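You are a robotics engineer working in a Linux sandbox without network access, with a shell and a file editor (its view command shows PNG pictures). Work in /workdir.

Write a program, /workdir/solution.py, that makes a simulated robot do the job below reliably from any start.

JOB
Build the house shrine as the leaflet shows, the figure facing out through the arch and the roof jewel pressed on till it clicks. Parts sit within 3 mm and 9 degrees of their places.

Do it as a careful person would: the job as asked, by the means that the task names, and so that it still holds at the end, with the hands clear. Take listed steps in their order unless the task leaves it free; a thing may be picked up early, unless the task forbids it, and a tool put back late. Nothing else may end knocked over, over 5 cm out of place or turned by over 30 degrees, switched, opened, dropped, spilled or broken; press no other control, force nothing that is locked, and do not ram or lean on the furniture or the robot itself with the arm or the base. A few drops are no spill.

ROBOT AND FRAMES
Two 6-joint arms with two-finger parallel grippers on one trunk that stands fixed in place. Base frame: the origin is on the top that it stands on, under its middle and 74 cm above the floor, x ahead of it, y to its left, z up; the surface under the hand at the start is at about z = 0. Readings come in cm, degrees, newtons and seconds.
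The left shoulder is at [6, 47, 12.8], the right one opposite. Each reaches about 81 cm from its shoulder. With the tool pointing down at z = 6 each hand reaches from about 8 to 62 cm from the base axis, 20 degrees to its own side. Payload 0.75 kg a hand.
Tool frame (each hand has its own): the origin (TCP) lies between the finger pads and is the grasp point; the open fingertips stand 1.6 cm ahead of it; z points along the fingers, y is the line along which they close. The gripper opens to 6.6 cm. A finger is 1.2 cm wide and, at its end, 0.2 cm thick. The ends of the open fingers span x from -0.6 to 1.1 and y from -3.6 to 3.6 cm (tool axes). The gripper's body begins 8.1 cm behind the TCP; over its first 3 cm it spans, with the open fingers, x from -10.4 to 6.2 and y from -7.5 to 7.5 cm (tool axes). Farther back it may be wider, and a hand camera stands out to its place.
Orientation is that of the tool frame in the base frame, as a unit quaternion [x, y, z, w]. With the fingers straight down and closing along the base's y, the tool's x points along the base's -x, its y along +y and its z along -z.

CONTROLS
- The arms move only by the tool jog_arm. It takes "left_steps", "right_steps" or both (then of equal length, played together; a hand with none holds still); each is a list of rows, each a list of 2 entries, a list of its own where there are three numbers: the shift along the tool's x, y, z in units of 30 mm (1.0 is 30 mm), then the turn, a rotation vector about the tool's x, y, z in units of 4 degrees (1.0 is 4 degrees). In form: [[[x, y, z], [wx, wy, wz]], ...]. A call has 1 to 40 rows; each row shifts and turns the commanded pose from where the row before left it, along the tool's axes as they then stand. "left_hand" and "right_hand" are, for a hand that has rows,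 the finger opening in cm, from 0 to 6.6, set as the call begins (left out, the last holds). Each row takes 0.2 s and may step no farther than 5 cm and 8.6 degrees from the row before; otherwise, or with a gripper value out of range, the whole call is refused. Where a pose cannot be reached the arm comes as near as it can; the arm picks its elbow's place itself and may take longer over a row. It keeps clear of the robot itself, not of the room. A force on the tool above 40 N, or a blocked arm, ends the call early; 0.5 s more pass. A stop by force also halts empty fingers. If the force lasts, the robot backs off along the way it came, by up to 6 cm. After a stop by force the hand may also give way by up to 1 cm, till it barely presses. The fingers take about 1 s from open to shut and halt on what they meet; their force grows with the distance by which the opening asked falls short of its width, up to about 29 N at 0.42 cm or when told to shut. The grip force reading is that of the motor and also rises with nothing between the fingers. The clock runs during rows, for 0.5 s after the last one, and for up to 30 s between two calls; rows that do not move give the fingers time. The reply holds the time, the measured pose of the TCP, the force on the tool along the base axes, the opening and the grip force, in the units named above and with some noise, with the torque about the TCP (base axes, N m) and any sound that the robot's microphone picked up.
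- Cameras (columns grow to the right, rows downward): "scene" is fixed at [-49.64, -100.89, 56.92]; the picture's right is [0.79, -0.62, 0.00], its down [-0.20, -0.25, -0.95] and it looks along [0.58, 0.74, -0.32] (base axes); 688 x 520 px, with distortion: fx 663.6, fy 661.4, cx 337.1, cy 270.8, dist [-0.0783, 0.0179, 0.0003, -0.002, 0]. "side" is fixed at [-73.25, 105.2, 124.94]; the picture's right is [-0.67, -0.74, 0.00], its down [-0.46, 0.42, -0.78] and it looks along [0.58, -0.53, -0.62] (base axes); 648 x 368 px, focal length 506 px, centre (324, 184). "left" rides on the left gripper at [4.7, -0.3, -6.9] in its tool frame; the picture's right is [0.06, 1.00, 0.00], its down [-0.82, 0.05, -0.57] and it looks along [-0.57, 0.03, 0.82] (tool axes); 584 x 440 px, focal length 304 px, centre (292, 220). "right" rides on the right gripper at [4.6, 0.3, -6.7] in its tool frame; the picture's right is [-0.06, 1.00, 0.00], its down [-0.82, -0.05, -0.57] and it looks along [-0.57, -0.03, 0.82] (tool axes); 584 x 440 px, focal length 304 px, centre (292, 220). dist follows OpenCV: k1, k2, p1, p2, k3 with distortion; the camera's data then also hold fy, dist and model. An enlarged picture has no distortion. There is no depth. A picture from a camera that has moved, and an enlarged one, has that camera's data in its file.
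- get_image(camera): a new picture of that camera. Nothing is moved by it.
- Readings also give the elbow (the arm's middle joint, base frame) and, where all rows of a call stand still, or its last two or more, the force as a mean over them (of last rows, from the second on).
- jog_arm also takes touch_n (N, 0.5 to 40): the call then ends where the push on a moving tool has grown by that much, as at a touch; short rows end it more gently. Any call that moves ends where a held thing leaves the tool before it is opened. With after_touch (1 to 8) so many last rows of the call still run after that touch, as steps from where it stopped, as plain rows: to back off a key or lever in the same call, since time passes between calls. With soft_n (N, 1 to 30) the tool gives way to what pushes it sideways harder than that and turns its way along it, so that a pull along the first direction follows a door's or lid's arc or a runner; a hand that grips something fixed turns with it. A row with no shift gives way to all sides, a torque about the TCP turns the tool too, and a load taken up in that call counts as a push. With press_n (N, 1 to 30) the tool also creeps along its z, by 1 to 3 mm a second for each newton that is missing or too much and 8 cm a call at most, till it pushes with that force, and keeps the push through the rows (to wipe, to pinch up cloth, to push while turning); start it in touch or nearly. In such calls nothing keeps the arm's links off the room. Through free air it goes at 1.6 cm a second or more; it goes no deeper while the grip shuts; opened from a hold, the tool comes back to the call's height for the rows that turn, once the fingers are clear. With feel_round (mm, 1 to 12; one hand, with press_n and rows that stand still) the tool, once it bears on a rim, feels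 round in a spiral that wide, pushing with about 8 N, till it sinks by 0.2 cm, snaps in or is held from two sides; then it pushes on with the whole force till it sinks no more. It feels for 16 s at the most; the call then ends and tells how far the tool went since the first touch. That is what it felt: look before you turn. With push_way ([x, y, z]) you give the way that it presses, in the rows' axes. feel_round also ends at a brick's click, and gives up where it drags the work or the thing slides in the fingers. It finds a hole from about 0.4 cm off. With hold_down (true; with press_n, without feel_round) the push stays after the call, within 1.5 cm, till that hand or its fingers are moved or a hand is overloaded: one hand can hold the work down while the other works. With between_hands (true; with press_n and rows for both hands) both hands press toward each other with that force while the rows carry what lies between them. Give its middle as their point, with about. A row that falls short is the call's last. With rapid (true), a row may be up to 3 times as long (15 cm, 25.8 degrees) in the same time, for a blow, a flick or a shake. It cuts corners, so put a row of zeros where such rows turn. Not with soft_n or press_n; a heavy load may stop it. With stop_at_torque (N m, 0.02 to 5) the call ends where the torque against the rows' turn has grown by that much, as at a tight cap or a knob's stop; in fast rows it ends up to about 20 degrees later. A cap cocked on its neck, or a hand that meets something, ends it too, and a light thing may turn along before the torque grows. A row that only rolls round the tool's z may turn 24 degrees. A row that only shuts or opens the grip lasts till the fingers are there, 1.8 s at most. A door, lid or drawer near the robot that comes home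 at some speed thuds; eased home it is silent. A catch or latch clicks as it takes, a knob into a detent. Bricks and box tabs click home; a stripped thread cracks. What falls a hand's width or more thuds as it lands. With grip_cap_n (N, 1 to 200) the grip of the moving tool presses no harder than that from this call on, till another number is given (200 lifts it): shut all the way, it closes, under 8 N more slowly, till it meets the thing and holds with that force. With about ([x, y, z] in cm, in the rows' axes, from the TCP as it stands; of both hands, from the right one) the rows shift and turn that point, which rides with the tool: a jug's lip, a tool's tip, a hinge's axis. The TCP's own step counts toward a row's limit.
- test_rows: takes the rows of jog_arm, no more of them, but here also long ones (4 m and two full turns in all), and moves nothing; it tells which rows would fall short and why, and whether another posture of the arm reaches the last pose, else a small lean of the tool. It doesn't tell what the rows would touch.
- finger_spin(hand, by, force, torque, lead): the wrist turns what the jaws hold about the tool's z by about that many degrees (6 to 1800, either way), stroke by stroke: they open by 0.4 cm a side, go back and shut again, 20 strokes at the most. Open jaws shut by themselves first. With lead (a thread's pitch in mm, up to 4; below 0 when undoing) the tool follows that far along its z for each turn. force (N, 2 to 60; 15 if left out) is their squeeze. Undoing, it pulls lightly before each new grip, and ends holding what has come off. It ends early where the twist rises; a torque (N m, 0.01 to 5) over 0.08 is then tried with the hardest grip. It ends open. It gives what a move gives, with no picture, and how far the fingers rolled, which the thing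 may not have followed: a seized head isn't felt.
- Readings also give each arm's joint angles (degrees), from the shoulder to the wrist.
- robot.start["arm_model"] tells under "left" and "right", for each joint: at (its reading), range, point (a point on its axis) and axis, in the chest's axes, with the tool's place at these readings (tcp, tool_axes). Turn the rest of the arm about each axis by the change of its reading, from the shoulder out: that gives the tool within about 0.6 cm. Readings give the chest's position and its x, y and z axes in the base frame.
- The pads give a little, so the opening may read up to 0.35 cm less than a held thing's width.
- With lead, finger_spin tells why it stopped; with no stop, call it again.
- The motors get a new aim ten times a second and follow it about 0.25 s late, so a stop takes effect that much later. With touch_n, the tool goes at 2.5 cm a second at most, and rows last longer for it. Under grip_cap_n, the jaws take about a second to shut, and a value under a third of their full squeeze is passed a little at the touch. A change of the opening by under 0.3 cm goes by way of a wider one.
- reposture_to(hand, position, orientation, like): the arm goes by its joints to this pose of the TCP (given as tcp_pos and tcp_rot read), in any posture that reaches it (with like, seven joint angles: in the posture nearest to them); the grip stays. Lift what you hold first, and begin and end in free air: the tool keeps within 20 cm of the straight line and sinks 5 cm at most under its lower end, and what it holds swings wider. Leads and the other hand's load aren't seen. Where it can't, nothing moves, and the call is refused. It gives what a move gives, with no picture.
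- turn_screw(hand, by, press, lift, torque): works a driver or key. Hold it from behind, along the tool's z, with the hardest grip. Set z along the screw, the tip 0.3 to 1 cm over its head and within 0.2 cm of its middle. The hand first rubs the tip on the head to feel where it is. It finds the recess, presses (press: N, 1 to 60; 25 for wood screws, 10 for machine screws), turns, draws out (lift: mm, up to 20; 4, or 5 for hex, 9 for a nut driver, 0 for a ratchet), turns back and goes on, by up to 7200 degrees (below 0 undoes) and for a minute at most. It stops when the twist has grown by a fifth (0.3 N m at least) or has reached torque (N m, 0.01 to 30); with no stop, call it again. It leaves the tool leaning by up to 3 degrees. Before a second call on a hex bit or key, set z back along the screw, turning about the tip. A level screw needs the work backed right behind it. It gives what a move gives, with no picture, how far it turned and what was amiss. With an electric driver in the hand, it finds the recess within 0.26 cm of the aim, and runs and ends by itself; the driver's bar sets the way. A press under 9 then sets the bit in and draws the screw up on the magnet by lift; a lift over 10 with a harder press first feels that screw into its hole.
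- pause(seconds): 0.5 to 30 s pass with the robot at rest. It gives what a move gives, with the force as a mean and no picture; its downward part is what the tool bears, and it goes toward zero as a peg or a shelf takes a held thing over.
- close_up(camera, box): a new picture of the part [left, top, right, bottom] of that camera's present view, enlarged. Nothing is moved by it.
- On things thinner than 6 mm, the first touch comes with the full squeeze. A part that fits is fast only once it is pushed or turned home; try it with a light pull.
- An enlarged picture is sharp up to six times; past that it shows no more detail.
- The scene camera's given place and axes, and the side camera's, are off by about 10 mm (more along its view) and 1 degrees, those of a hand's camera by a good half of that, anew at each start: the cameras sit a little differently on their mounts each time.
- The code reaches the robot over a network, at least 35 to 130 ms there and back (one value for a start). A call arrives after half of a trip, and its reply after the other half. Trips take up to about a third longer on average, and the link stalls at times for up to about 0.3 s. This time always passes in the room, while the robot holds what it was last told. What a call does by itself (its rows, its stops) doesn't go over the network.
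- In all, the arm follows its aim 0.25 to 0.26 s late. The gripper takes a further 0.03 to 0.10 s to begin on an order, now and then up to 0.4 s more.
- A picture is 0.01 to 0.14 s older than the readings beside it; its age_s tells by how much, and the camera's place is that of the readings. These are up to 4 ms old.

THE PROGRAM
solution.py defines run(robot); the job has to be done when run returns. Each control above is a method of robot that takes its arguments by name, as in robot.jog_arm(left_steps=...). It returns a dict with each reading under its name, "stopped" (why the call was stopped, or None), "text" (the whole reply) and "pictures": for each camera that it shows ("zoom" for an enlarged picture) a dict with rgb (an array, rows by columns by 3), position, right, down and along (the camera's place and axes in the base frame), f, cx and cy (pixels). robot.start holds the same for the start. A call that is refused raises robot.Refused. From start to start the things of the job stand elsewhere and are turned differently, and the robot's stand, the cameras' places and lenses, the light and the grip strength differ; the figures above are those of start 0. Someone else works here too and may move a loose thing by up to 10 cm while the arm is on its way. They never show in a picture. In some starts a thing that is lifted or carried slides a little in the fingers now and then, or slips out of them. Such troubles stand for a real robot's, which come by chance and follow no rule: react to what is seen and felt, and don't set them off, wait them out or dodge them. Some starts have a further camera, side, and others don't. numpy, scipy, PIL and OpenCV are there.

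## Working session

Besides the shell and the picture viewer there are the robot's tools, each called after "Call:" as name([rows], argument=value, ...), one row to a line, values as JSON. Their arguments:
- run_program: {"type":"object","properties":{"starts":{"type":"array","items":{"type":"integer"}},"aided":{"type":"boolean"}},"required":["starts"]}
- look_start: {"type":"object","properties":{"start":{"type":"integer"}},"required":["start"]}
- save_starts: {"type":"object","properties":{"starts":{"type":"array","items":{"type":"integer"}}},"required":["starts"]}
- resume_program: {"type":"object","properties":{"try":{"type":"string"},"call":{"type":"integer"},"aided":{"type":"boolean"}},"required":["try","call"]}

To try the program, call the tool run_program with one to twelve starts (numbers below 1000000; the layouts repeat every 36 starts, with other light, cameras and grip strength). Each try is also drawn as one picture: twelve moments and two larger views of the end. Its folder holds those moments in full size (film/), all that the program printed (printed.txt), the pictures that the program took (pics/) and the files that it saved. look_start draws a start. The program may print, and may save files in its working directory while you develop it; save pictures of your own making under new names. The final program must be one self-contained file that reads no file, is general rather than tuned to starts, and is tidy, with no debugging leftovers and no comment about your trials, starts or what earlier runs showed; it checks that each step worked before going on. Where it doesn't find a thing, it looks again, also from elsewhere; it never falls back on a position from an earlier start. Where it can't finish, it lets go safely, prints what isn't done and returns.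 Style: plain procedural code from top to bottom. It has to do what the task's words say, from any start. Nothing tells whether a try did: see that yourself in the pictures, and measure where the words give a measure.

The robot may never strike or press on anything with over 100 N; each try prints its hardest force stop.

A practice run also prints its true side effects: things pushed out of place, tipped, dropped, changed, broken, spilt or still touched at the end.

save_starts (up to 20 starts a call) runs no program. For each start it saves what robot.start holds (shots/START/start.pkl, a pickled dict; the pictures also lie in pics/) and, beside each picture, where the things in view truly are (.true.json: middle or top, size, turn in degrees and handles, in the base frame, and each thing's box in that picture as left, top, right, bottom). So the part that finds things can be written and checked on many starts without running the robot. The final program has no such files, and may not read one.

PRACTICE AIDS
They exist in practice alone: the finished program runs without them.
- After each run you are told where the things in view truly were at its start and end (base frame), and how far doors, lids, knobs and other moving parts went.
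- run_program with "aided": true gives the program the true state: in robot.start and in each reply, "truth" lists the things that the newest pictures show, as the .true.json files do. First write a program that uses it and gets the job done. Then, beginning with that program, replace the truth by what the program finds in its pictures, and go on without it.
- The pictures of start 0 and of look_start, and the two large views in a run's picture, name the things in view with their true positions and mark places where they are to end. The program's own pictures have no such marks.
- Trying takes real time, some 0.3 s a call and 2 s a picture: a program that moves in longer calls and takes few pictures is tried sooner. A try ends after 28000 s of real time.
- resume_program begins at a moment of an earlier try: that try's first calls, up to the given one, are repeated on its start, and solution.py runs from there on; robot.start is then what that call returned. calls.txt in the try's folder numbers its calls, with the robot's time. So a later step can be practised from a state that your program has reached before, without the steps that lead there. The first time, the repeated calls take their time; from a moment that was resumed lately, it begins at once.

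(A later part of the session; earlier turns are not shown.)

```bash
cd /workdir; ls; wc -l src/*.py
```

```text
__pycache__
build.sh
dev.py
exp
layouts
layouts.py
mock.py
mont.py
pics
plan.py
plan2.py
runs
shots
show.py
solution.py
src
src_019
src_024
src_025
src_029
src_034
src_034b
src_035
src_038
src_old
start0
state_1057_578.pkl
t.py
t2.py
t3.py
tools_truth.py
tr.sh
verify.py
   132 src/a_geom.py
    63 src/b_kin.py
   300 src/c_vision.py
    90 src/d_models.py
   172 src/e_arm.py
   215 src/f_plan.py
   319 src/g_find.py
    98 src/h_learn.py
   217 src/i_grip.py
   317 src/j_handle.py
   311 src/k_build.py
    38 src/l_main.py
  2272 total
```

```bash
cd /workdir; cat src/j_handle.py
```

```text
# ---------------------------------------------------------------- fine moves, picking up and putting down

SWING = np.array([0.8, 0.0, 1.2, 0.8, 1.0, 0.8])  # degrees that take up each joint's slack
DRAG = np.array([0.18, 0.0, 0.4, 0.17, 0.25, 0.15])
STIFFNESS = np.radians([43, 265, 227, 10, 37, 10])  # N m to a degree
STROKE = 1.2
LOST = {}


def pinned(h, goal, point, shoulder):
    """Joint angles with the given shoulder angle that put a point of the tool where the goal pose has it."""
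    q, weights = inverse(h, goal), np.array([50, 50, 50, 0.7, 0.7, 2.0])
    q[1] = shoulder
    for _ in range(4):
        tool, axes, points = chain(h, q)
        miss = np.r_[apply(goal, point) - apply(tool, point), np.degrees(between(tool, goal)[3:])]
        J = np.vstack([np.radians(np.cross(axes, apply(tool, point) - points).T), axes.T]) * (1, 0, 1, 1, 1, 1)
        q = q + np.linalg.lstsq(J * weights[:, None], miss * weights, rcond=None)[0]
    return q


def poise(h, goal, point, height):
    """Bring the shoulder, the joint with most friction, to its angle at the goal while the tool stays at a height over that.
    It keeps still during the fine moves that follow, which steer the given point of the tool."""
    arm, wanted = ARM[h], inverse(h, goal)[1]
    for _ in range(5):
        off = wanted - arm['q'][1]
        if abs(off) < 0.4:
            break
        command = led(h, [pinned(h, raised(goal, height), point, wanted)])[0]
        command[1] = wanted + np.sign(off) * max(np.sign(off) * (arm['command'] - arm['q'])[1], 0.6)
        play(h, np.linspace(arm['command'], command, 3)[1:], 1)
    low, high = (pinned(h, raised(goal, z), point, arm['q'][1]) for z in (0, STROKE))
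    back = np.where(high >= low, 1, -1)
    arm['stance'] = dict(point=point, shoulder=arm['q'][1], preload=back * np.maximum(SWING - np.abs(high - low), 0), bias=-back * DRAG, strokes=0)


def height_over(h, goal):
    point = ARM[h]['stance']['point']
    return apply(ARM[h]['tool'], point)[2] - apply(goal, point)[2]


def sink(h, goal, heights, gain=0.0, preloads=0.0, swing=0.0):
    """Move finely through heights over the goal, the shoulder turning by swing. With a gain, the bias of the commands learns
    from where the move ends. Tells the height reached."""
    arm, stance, turns = ARM[h], ARM[h]['stance'], np.linspace(0, swing, len(heights) + 1)[1:]
    rows = np.array([pinned(h, raised(goal, z), stance['point'], arm['q'][1] + turn) for z, turn in zip(heights, turns)])
    rows += stance['bias'] + np.outer(preloads, stance['preload'])
    rows[:, 1] = stance['shoulder'] + turns
    play(h, rows)
    stance['shoulder'] += swing
    stance['bias'] += gain * (arm['command'] - arm['q'] - stance['bias'])
    return height_over(h, goal)


def stroke(h, goal, height, further=()):
    """Come down to a height over the goal with each joint's slack taken up the same way; learn from it, or go on through further heights."""
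    stance, heights = ARM[h]['stance'], np.r_[height + STROKE * np.array([1, 0.6, 0.24, 0]), further]
    stance['strokes'] += 1
    return sink(h, goal, heights, 0 if further else max(1 / stance['strokes'], 0.3), [1, 0.6] + [0] * (len(heights) - 2))


def bear_down(h, goal, end, step=0.4):
    """Lower the tool to a height over the goal, never aiming far below where it is. Tells the height at which it has stopped."""
    height, stalls = height_over(h, goal), 0
    while height > end + 0.1 and stalls < 2 and not LINK['clicked']:
        before, height = height, sink(h, goal, np.linspace(height, max(height - step, end - 0.1) - 0.15 * stalls, 4)[1:])
        stalls = stalls + 1 + (LINK['reply'][h + '_ft_force'][2] > 14) if before - height < 0.1 else 0
    return height


def glide(h, goal, end):
    """Lower the tool a long way, with the shoulder too, to about a height over the goal. Tells the height at which it has stopped."""
    height, stalls = height_over(h, goal), 0
    while height > end + 0.4 and stalls < 2:
        heights = np.linspace(height, max(height - 1.3, end), 5)[1:]
        swing = inverse(h, raised(goal, heights[-1]))[1] - ARM[h]['q'][1]
        before, height = height, sink(h, goal, heights, 0.5 * (stalls == 0), swing=swing / (1 + stalls))
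        stalls = stalls + 1 if before - height < 0.15 else 0
    return height


def press(h, force):
    """Push straight down with about so many newtons."""
    arm, stance = ARM[h], ARM[h]['stance']
    tool, axes, points = chain(h, arm['q'])
    torques = -force * np.cross(axes, apply(tool, stance['point']) - points)[:, 2] / 100
    lead = np.where(SWING > 0, stance['bias'], BAND)
    play(h, np.linspace(arm['command'], arm['q'] + lead + torques / STIFFNESS, 4)[1:])


def lift_hand(h, height, pace=0.4):
    """Go straight up, as far as the arm reaches."""
    path = straight(h, ARM[h]['tool'], raised(ARM[h]['tool'], height))
    path = [q for q in path if q[2] > LOWEST[2] - 6]
    if path:
        follow(h, [path], 1, pace)


def owner_of(name):
    return next((owner for owner, parts in STORED.items() if name in parts), name)


def beside(T, but=()):
    """The models and poses of the known things round a place."""
    return known([name for name, P in THINGS.items() if name in but or norm(P[:2, 3] - T[:2, 3]) > 24])


def sight(h, name):
    """Look at a thing from the hand that hovers over it, and note its exact place. Tells whether it is there."""
    owner = owner_of(name)
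    family, T = [owner] + list(STORED.get(owner, {})), THINGS[owner]
    view = look(h, bounds(owner, T, 1.5))
    found = locate([view], whole(owner), T, spread((0.4, 0.4, 0.08), (0.3, 0.3, 1.0 if owner in STORED else 2.5)), beside(T, family))
    there = found['share'] > 0.35 and found['share'] + found['suits'] > 0.8
    if there:
        put(owner, found['T'])
    return there


def find_again(name):
    """Search for a thing that is not where it was."""
    owner = owner_of(name)
    before = THINGS[owner]
    forget(owner)
    try:
        find_near(owner, apply(before, middle_of(owner)) * (1, 1, 0), not standing(owner, before))
    finally:
        put(owner, THINGS.get(owner, before))


def hover(h, tool, opening):
    """Bring an open hand over a tool pose, the other arm making way. Tells whether it has got there and may come down."""
    park(other(h))
    set_gap(h, opening, 3)
    return go(h, inverse(h, raised(tool, LIFT)), 3) and permitted(h, [[inverse(h, tool)]])


def lower_hand(h, goal):
    """Come down on a tool pose from hovering. Tells the height over it at which the hand has stopped."""
    poise(h, goal, PINCH, 2.8)
    sink(h, goal, (2.6, 2.1, 1.7), 1.0)
    sink(h, goal, (1.3, 0.9, 0.6), 0.6)
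    return bear_down(h, goal, 0.0, 0.6)


def ease(h):
    """Take the strain off what the hand bears on."""
    arm = ARM[h]
    play(h, [arm['q'] + np.clip(arm['command'] - arm['q'], -BAND, BAND)], 1)


def close_on(h, name, hold):
    """Lower the hand that hovers over a thing and shut it. Tells whether it holds the thing; if not, the hand is drawn up again."""
    arm, grip, goal = ARM[h], GRIPS[kind_of(name)], THINGS[name] @ hold
    toppled, tips = lean_of(THINGS[name]) > 45, apply(goal, list(product((-0.25, 0.8), (-grip.opening / 2, grip.opening / 2), [1.6])))
    if lower_hand(h, raised(goal, toppled * max(0.4 - tips[:, 2].min(), 0))) < 0.35 + 0.5 * toppled:
        if toppled:
            ease(h)
        off = apply(inv(arm['tool']) @ goal, PINCH) - PINCH
        set_gap(h, 0, 5)
        if abs(arm['gap'] - grip.width + 0.1) < 0.25 + 0.08 * grip.width:
            STORED.get(owner_of(name), {}).pop(name, None)
            arm.update(held=(name, pose(off * (1, 0, 1)) @ inv(hold)), pinch=arm['gap'], skew=np.eye(4), origin=THINGS.pop(name))
            return True
        set_gap(h, grip.opening, 5)
    lift_hand(h, LIFT)
    return False


def grasp(name, target, rise):
    """Close a hand on a thing, with a grip that also suits its target. Gives the hand."""
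    failed = []
    for attempt in range(5):
        _, h, hold = choose_grip(name, target, rise, THINGS, failed)
        if h is None:
            raise Trouble('no grip on the %s is within reach' % name)
        tool = THINGS[name] @ hold
        if not hover(h, tool, GRIPS[kind_of(name)].opening):
            failed.append(tool)
            continue
        if sight(h, name):
            if close_on(h, name, hold):
                return h
            failed.append(tool)
            if len(failed) > 1 and owner_of(name) in SLOTS:
                del STORED[owner_of(name)][name]
        find_again(name)
    raise Trouble('the %s could not be grasped' % name)


def held_pose(h):
    return ARM[h]['skew'] @ ARM[h]['tool'] @ ARM[h]['held'][1]


def carry(h, target, rise, shift):
    """Take the held part to its target plus a shift, at the handiest of its equivalent turns. Gives the target at that turn."""
    name, inside = ARM[h]['held']
    grip, ARM[h]['skew'] = GRIPS[kind_of(name)], np.eye(4)
    park(other(h))
    targets = np.array([target @ flat(0, 0, 0, turn) for turn in grip.turns])
    tools = targets @ inv(inside)
    cost = strain(h, tools, rise) + crowding(tools, rise, grip.opening, obstacles(h, partner=False))
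    for n in np.argsort(cost)[:np.isfinite(cost).sum()]:
        if fits_arm(h, name, tools[n], rise, THINGS) and go(h, inverse(h, moved(tools[n], shift))):
            return targets[n]
    raise Trouble('the place of the %s is out of reach' % name)


def release(h):
    """Let go of the held part gently, and draw the hand up."""
    arm = ARM[h]
    name, THINGS[arm['held'][0]] = arm['held'][0], held_pose(h)
    ease(h)
    arm['held'] = None
    set_gap(h, GRIPS[kind_of(name)].opening, 5)
    lift_hand(h, LIFT)


def put_down(h, place):
    """Put the held part at a place on the table, or back where it came from."""
    name, inside = ARM[h]['held']
    place = carry(h, place, LIFT, (0, 0, 2.5))
    goal = place @ inv(inside)
    poise(h, goal, inside[:3, 3] if lean_of(place) < 45 else PINCH, 2.3)
    sink(h, goal, (2.0, 1.5, 1.0), 1.0)
    bear_down(h, goal, -0.3)
    release(h)
    settle(name, pose((*THINGS[name][:2, 3], place[2, 3]), place[:3, :3]))


def shift_aside(name, site):
    """Stand a small part at a handier place on the table; lay a toppled part that cannot be stood up in a handier way.
    Tells whether it has been moved."""
    place = resting_place(name, site, False) if name in SMALL else None
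    if place is None and kind_of(name) in STATIONS and lean_of(THINGS[name]) > 45:
        place = resting_place(name, site, True)
    if place is None:
        return False
    h = grasp(name, place, LIFT)
    upright = standing(name, ARM[h]['origin'])
    lift_hand(h, LIFT)
    put_down(h, place)
    if not (upright and sight(h, name)):
        find_again(name)
    return True


def look_after_base():
    """Note where the base stands now, with all that is on it."""
    found = examine('base', THINGS['base'])[1]
    if found is None:
        find_again('base')
    put('base', level(THINGS['base'] if found is None else found))


def slide_base(site):
    """Draw the base over the table by its peg."""
    h = grasp('base', site, LIFT)
    inside = ARM[h]['held'][1]
    start = held_pose(h)
    follow(h, [inverse(h, way(start, flat(*site[:2, 3], start[2, 3], yaw_of(site)))[1:] @ inv(inside))], 2, 0.25)
    release(h)
    put('base', flat(*THINGS['base'][:2, 3], 0, yaw_of(site)))
    look_after_base()


def holder():
    return next((h for h in SIDE if ARM[h]['held']), None)


def draw_up(h):
    """Lift the held part clear of what it may stand in; note it as lost if it has left the fingers."""
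    arm, name = ARM[h], ARM[h]['held'][0]
    over = between(THINGS['base'] @ SEATS[name], held_pose(h))
    if arm['gap'] < 0.9 * arm['pinch'] - 0.15:
        LOST[name], arm['held'] = arm['tool'][:3, 3] * (1, 1, 0), None
        set_gap(h, GRIPS[kind_of(name)].opening)
    lift_hand(h, max(seat_rise(name) - over[2], 1.0) if norm(over[:2]) < 3 else LIFT)


def put_back(h):
    """Return what a hand still holds to where it was taken from."""
    if ARM[h]['held'] and ARM[h]['held'][0] == 'base':
        release(h)
    if ARM[h]['held']:
        draw_up(h)
    if ARM[h]['held']:
        put_down(h, ARM[h]['origin'])


def find_lost():
    for name in list(LOST):
        find_near(name, LOST[name], True)
        del LOST[name]


def prepare_site():
    """Bring the base to where both arms can build on it."""
    for attempt in range(5):
        try:
            if attempt:
                for h in SIDE:
                    put_back(h)
                find_lost()
                look_after_base()
            site, blockers = building_site()
            if all(shift_aside(name, site) for name in blockers) and norm(between(THINGS['base'], site)) > 0.01:
                slide_base(site)
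            base = THINGS['base']
            if norm(between(base, site) * (1, 1, 1, 0, 0, 12)) < 1.5 and all(
                    choose_grip(name, base @ SEATS[name], seat_rise(name) + 0.5, foreseen(base, name))[1] for name in SEATS if name not in SMALL):
                return
        except Trouble as trouble:
            print(trouble)
```

```bash
cd /workdir; cat src/k_build.py src/l_main.py
```

```text
# ---------------------------------------------------------------- seating the parts

POSTS = ['post 1', 'post 2', 'post 3', 'post 4']
STORED_FLAT = list(STORED['rack'])
PANELS = {'plain': POSTS[:2], 'lattice 1': POSTS[::2], 'lattice 2': POSTS[1::2], 'arch': POSTS[2:]}
# The parts that each part stands on or in; the others stand on the base itself.
SUPPORTS = dict(PANELS, figure=['lotus'], lid=['bowl'], ceiling=POSTS, roof=['ceiling'], jewel=['roof'])
# How far a part may lie off its known place in the hand, in cm along and degrees about the tool's axes.
CARRIED, MEASURED, PUSHED = ((0.2, 0.1, 0.2), (0.7, 2.0, 0.7)), ((0.1, 0.04, 0.1), (0.4, 0.8, 0.4)), ((0.06, 0.03, 0.08), (0.3, 2.0, 0.3))


def nearest_turn(name, T, like):
    """The equivalent of a part's pose that is turned most like another."""
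    turns = GRIPS[kind_of(name)].turns
    off = yaw_of(like) - yaw_of(T)
    return T @ flat(0, 0, 0, off if turns == ROUND else off - wrap(off, 360 / len(turns)))


def seat_of(name):
    """Where a part has to go, given how its supports stand."""
    seat, supports = SEATS[name], SUPPORTS.get(name, [])
    if not supports:
        return THINGS['base'] @ seat
    meant, found = [], []
    for support in supports:
        point = seat[:3, 3] + (0, 0, GRIPS[kind_of(name)].depth)
        if len(supports) > 1:
            point[:2] = SEATS[support][:2, 3] + 0.16 * (name in PANELS) * (seat - SEATS[support])[:2, 3]
        meant.append(point)
        found.append(apply(STORED['base'][support] @ inv(SEATS[support]), point))
    meant, found = np.array(meant), np.array(found)
    a, b = ((p - p.mean(0)) @ (1, 1j, 0) for p in (meant, found))
    turn = np.degrees(np.angle(np.vdot(a, b))) if len(supports) > 1 else yaw_of(STORED['base'][supports[0]]) * (0.5 if name == 'figure' else 1)
    return THINGS['base'] @ moved(seat, np.mean(found - meant, axis=0)) @ flat(0, 0, 0, turn)


def key_points(name, T):
    """The points of a part at a pose, and of its seat, that a camera should see."""
    kind = kind_of(name)
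    a, b, _, _, _ = BLOCKS[kind][0]
    ring = np.array([(i * a, j * b, 0) for i, j in CORNERS]) * (0.7 if BLOCKS[kind][0][4] else 1.05)
    top = min(BLOCKS[kind][-1][3], GRIPS[kind].tip)
    mouth = raised(THINGS['base'] @ SEATS[name], GRIPS[kind].depth + 0.1)
    return np.r_[apply(T, ring + (0, 0, 0.5)), apply(T, ring + (0, 0, top)), apply(mouth, ring)]


def skewed_look(h, points, give):
    """A picture, placed by what is known of the arm's error at the shrine; give is the share of that error that may be left."""
    view = dict(look(h, points), skew=ARM[h]['skew'], give=give)
    move_view(view, view['skew'])
    return view


def observe(h, name, T, stay, move, give=1.0):
    """Pictures of a part at the shrine: by the other hand from where it is and from a new place, and last by the hand at the part."""
    arm, g, points = ARM[h], other(h), key_points(name, T)
    centre, size = points.mean(0), norm(np.ptp(points, axis=0))
    frame = np.r_[points + (2.5, 2.5, 1.5), points - (2.5, 2.5, 2.5), points + (2.5, -2.5, 0), points - (2.5, -2.5, 0)]
    views = [skewed_look(g, frame, give)] if stay else []
    if move:
        if ARM[g]['gap'] < WIDE - 0.5:
            set_gap(g, WIDE, 2)
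        hand, depth = hand_balls(GRIPS[kind_of(name)].opening, arm['held']), T[2, 3] - (THINGS['base'] @ SEATS[name])[2, 3]
        spare = np.concatenate([np.concatenate(arm_balls(h, inverse(h, raised(arm['tool'], z)), hand)) for z in (-depth, -depth / 2, 3)])
        ways = [camera(g)['T'][:3, 3] - centre] + [arm['tool'][:3, 0]] * (name in STORED_FLAT) if stay else [arm['tool'][:3, 1]]
        face(g, points, far=(14 + 0.5 * size, 22 + 0.7 * size), rise=(10, 35) if name in ('ceiling', 'roof') else (22, 48), skip=[name],
             unlike=[centre + direction * (1, 1, 0) for direction in ways], spare=spare)
        ARM[g]['skew'] = np.eye(4)
        views.append(skewed_look(g, frame, max(give, 1.0)))
    for view in views:
        then = forward(h, view['partner'])
        view.update(drift=then @ inv(arm['tool']), hand=view['hand'] + [(fingers(arm['gap']), arm['skew'] @ then)])
    return views + [dict(skewed_look(h, frame, give), drift=np.eye(4))]


def anchor(view, name, guess, pivot, others):
    """Move a view so that it shows the shrine where that is noted. Gives the camera as a body that may give about the pivot."""
    base, shift, turn = THINGS['base'], 0.3 * view['give'], 0.5 * view['give']
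    found = locate([view], whole('base', [name]), base, spread(shift, turn, lever=pivot - base[:3, 3]), others + [(SHAPES[kind_of(name)], guess)])
    view['anchored'] = found['share'] > 0.5
    M = base @ inv(found['T']) if view['anchored'] else np.eye(4)
    move_view(view, M)
    return dict(body(None, pose(pivot), spread(shift, turn)), T=M @ pose(pivot))


def support_body(views, name, scene):
    """A support as a body to be fitted. A post stands upright in its hole, or leans outward where the views clearly show that."""
    doubt, found = spread(0.05, (0.8, 0.8, 2.0)), []
    if name not in POSTS:
        return body(SHAPES[kind_of(name)], flat(*THINGS[name][:3, 3], yaw_of(THINGS[name])), doubt)
    i, j = CORNERS[POSTS.index(name)]
    foot = THINGS['base'] @ raised(SEATS[name], 1)
    for axis, degrees in [('x', 0)] + [(axis, sign * lean) for axis, sign in (('x', -j), ('y', i)) for lean in (3.5, 5.5, 7.5)]:
        found.append(body(SHAPES['post'], foot @ pose(R=rot(axis, degrees)) @ flat(0, 0, -1, yaw_of(STORED['base'][name])), doubt))
        fit([view for view in views if view['anchored']], found[-1:], scene)
        if found[0]['share'] > 0.7 or found[0]['counts'][:, 1].sum() < 40:
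            break
    best = max(found, key=lambda b: b['share'])
    return best if best['share'] > max(0.7, found[0]['share'] + 0.15) else found[0]


def leaning():
    return [post for post in POSTS if post in STORED['base'] and lean_of(STORED['base'][post]) > 2.8]


def gauge(name, views, guess, doubt, held, least, yaws=(0,)):
    """Measure a part at the shrine together with its supports and the errors of the arms. Gives its pose, or None where less than
    the least share of its edges is found."""
    base, model, supports = THINGS['base'], SHAPES[kind_of(name)], SUPPORTS.get(name, [])
    others, pivot = beside(base, ['base', name] + list(STORED['base'])), key_points(name, guess)[-4:].mean(0)
    cameras = [anchor(view, name, guess, pivot, others) for view in views]
    keep = [n for n, view in enumerate(views) if view['anchored'] or held and view is views[-1]]
    if len(keep) < 1 + held:
        return None
    views, cameras = [views[n] for n in keep], [cameras[n] for n in keep]
    ride = cameras[-1]['T'] @ pose(-pivot) if held else np.eye(4)
    wider = doubt + spread(0.12 * views[-1]['give'], 0.2)
    part = recognise(views, model, ride @ guess, wider, yaws, others + [(whole('base', [name]), base)])
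    part.update(guess=guess if len(yaws) == 1 else inv(ride) @ part['T'], doubt=doubt, held=held)
    bodies = [part, body(whole('base', [name] + supports), base, spread(0.005, 0.02))]
    bodies += [support_body(views, s, others + [(model, part['T']), (whole('base', [name, s]), base)]) for s in supports]
    fit(views, bodies, others, cameras, (9, 6, 4, 3, 2.5) if name in PANELS else (6, 4, 3, 2.5))
    if part['share'] < least:
        return None
    for support, b in zip(supports, bodies[2:]):
        STORED['base'][support] = nearest_turn(support, inv(base) @ b['T'], SEATS[support])
    for view, b in zip(views, cameras):
        ARM[view['arm']]['skew'] = b['T'] @ pose(-pivot) @ view['skew']
    put('base', base)
    return part['T']


def measure_held(h, stay, move, doubt, give, least=0.45, yaws=(0,)):
    """Find how the held part lies in the hand, and how the hand stands to the shrine. Tells whether the part was seen."""
    arm, name = ARM[h], ARM[h]['held'][0]
    views = observe(h, name, held_pose(h), stay, move, give)
    tool, T = arm['skew'] @ arm['tool'], held_pose(h)
    T = gauge(name, views, T, spread(*doubt, tool[:3, :3], apply(tool, PINCH) - T[:3, 3]), True, least, yaws)
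    if T is not None:
        arm['held'] = (name, inv(arm['skew'] @ arm['tool']) @ T)
    return T is not None


def goal_of(h, seat):
    """The tool's pose, as it is read, when the held part sits in the seat."""
    name, inside = ARM[h]['held']
    return inv(ARM[h]['skew']) @ nearest_turn(name, seat, held_pose(h)) @ inv(inside)


def misfit(name, T):
    """How far a part's pose is off its seat: sideways, upward (cm) and turned (degrees)."""
    seat = seat_of(name)
    off = between(seat, nearest_turn(name, T, seat))
    return norm(off[:2]), off[2], np.degrees(norm(off[3:]))


def line_up(h, roving):
    """Measure the held part over its seat and learn the stroke that will take it in; a roving partner looks from two new places.
    Gives the seat."""
    name = ARM[h]['held'][0]
    depth, yaws = GRIPS[kind_of(name)].depth, dict(lotus=(-30, -15, 0, 15, 30), figure=(-20, 0, 20)).get(name, [0])
    if not any(measure_held(h, n > 0 or not roving, n > 0 or roving, [np.multiply(d, 1 + n) for d in CARRIED], 1 + n / 2, yaws=yaws) for n in range(3)):
        raise Trouble('the %s is not seen at the shrine' % name)
    if leaning():
        raise Trouble('the %s leans' % leaning()[0])
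    goal = goal_of(h, seat_of(name))
    poise(h, raised(goal, depth - 0.3), ARM[h]['held'][1][:3, 3], 2.4)
    for _ in range(3):
        stroke(h, goal, depth + 1.0)
    if not (measure_held(h, True, roving, MEASURED, 0.4, yaws=[yaw / 2 for yaw in yaws]) or measure_held(h, True, True, CARRIED, 1.0, 0.35, yaws)):
        raise Trouble('the %s is not seen over its seat' % name)
    stroke(h, goal_of(h, seat_of(name)), depth + 0.7)
    return seat_of(name)


def feed_panel(h, seat):
    """Feed a panel down its grooves. Tells whether both have taken it: one that has missed turns in the fingers or pushes a post aside."""
    name, inside = ARM[h]['held']
    for _ in range(10):
        if not (measure_held(h, True, False, PUSHED, 0.3, 0.35) or measure_held(h, True, True, PUSHED, 1.0, 0.3)):
            return False
        goal, tops = goal_of(h, seat), [apply(THINGS[post], (0, 0, 13)) for post in PANELS[name]]
        height, twist = height_over(h, goal), np.degrees(between(inside, ARM[h]['held'][1])[4])
        if abs(twist) > 1.6 or (norm(tops[0] - tops[1]) - 9) * height / 12 > 0.22:
            return False
        if height < 9.6:
            glide(h, goal, 0.7)
            return True
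        if height > 11.72:
            moves = bear_down(h, goal, height - 0.2, 0.22) < height - 0.08
        elif height > 11.2:
            moves = bear_down(h, goal, height - 0.7, 0.35) < height - 0.48
        else:
            moves = glide(h, goal, 8.7) < 9.5
        if not moves:
            return False
    return False


def click_home(h):
    """Press the held jewel on, a little harder each time, till it clicks."""
    for force in (6, 9, 12):
        if not LINK['clicked']:
            press(h, force)


def insert(h, seat):
    """Lower the lined-up part into its seat. Tells whether it can be let go there."""
    name = ARM[h]['held'][0]
    depth = GRIPS[kind_of(name)].depth
    start = depth + (0.6 if name in PANELS else 0.35)
    stroke(h, goal_of(h, seat), start, [start - z for z in (0.0, 0.2, 0.35, 0.5, 0.7)])
    if name in PANELS and not feed_panel(h, seat):
        return False
    bear_down(h, goal_of(h, seat), -0.2)
    if LINK['clicked']:
        return True
    measure_held(h, True, False, PUSHED, 0.4, 0.35)
    side, up, _ = misfit(name, held_pose(h))
    if name in PANELS:
        return True
    if side > 0.35 or up > depth - 0.27:
        return False
    if name == 'jewel':
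        click_home(h)
        return True
    if up > 0.2:
        press(h, 6)
    return misfit(name, held_pose(h))[1] < 0.35


def right_post(post):
    """Push a leaning post back with the shut fingers of a free hand, till it stands up."""
    outward = unit(THINGS[post][:3, 2] * (1, 1, 0))
    start = moved(THINGS['base'] @ SEATS[post], 4.4 * outward)
    _, h, hold = choose_grip('prod', start, LIFT, {**THINGS, 'prod': start})
    if h and hover(h, start @ hold, GRIPS['prod'].opening) and sight(h, post):
        upright = THINGS['base'] @ SEATS[post]
        goal, space = moved(upright, 4.4 * outward) @ hold, obstacles(h, things={post: upright}, partner=False)
        if lower_hand(h, goal) < 0.35:
            for push in np.arange(0.4, 4.5, 0.4):
                if clearance(h, ARM[h]['q'], hand_balls(ARM[h]['gap']), space)[0] > 0.45:
                    sink(h, moved(goal, -push * outward), [0.0])
        lift_hand(h, LIFT)
    STORED['base'][post] = SEATS[post]
    put('base', level(THINGS['base']))


def set_in(h):
    """Take the held part to the shrine, and try till it is in its seat."""
    name = ARM[h]['held'][0]
    for post in leaning():
        right_post(post)
    kind, seat = kind_of(name), seat_of(name)
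    away = unit((seat - THINGS['base'] @ SEATS['halo'])[:3, 3] * (1, 1, 0)) * (kind in ('lotus', 'figure', 'post'))
    carry(h, seat, seat_rise(name), away + (0, 0, GRIPS[kind].depth + 2.8))
    for attempt in range(10):
        seat = line_up(h, attempt % 2 == 0)
        if insert(h, seat):
            return
        lift_hand(h, GRIPS[kind].depth + 2.0 - height_over(h, goal_of(h, seat)))
    raise Trouble('the %s does not go into its seat' % name)


def confirm(h, name):
    """Look at a part that has been let go, and note how it stands on the shrine. Tells whether it is in its seat."""
    guess = nearest_turn(name, seat_of(name), THINGS[name])
    for n in range(3):
        T = gauge(name, observe(h, name, guess, True, n > 0), guess, spread(0.12 * (1 + n), 1.5 * (1 + n)), False, 0.5 - 0.1 * n)
        if T is not None and (n == 2 or np.all(np.less(misfit(name, T), (0.3, 0.3, 8)))):
            base = THINGS['base']
            STORED['base'][name] = nearest_turn(name, inv(base) @ T, SEATS[name])
            put('base', level(nudge(base, sum(between(base, inv(ARM[g]['skew']) @ base) for g in SIDE) / 4)))
            return np.all(np.less(misfit(name, THINGS[name]), (0.35, 0.35, 9))) and not leaning()
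    LOST[name] = THINGS.pop(name)[:3, 3]
    return False


def fetch(name):
    """Take a part up from wherever it is. Gives the hand."""
    find_lost()
    seat, rise = seat_of(name), seat_rise(name)
    for first in (True, False, False):
        movable = first and name in SMALL and name not in STORED['base'] or lean_of(THINGS[name]) > 45
        if movable and choose_grip(name, seat, rise, THINGS)[0] > (7 if name in SMALL else 40):
            shift_aside(name, THINGS['base'])
    h = grasp(name, seat, rise)
    draw_up(h)
    return h


def seat_part(name):
    """Put a part in its place on the shrine."""
    for attempt in range(4):
        try:
            if attempt:
                if holder():
                    draw_up(holder())
                find_lost()
                look_after_base()
            h = holder() or fetch(name)
            set_in(h)
            release(h)
            seated = confirm(h, name)
            if LINK['clicked'] if name == 'jewel' else seated:
                return
        except Trouble as trouble:
            print(trouble)
    raise Trouble('the %s is not in its seat' % name)


# ---------------------------------------------------------------- the job

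FAILURES = (Trouble, ArithmeticError, LookupError, ValueError, cv2.error)


def let_go(h):
    """Lower what a hand still holds onto whatever is under it, and open the fingers."""
    if ARM[h]['held']:
        name, inside = ARM[h]['held']
        goal = raised(ARM[h]['tool'], -held_pose(h)[2, 3])
        poise(h, ARM[h]['tool'], inside[:3, 3], 0.0)
        glide(h, goal, 0.0)
        release(h)


def run(robot):
    connect(robot)
    done = []
    try:
        views = learn_arms()
        for names in (LARGE, SMALL):
            seek(names, views)
            require(names)
        prepare_site()
        for name in SEATS:
            seat_part(name)
            done.append(name)
    except FAILURES + (robot.Refused,) as failure:
        print('Stopped:', failure)
    for step, h in product((put_back, let_go, park), SIDE):
        try:
            step(h)
        except FAILURES + (robot.Refused,) as failure:
            print('While clearing the hands:', failure)
    left = [name for name in SEATS if name not in done]
    print('Not done: ' + ', '.join(left) if left else 'The shrine is built, and the jewel has clicked.')
```

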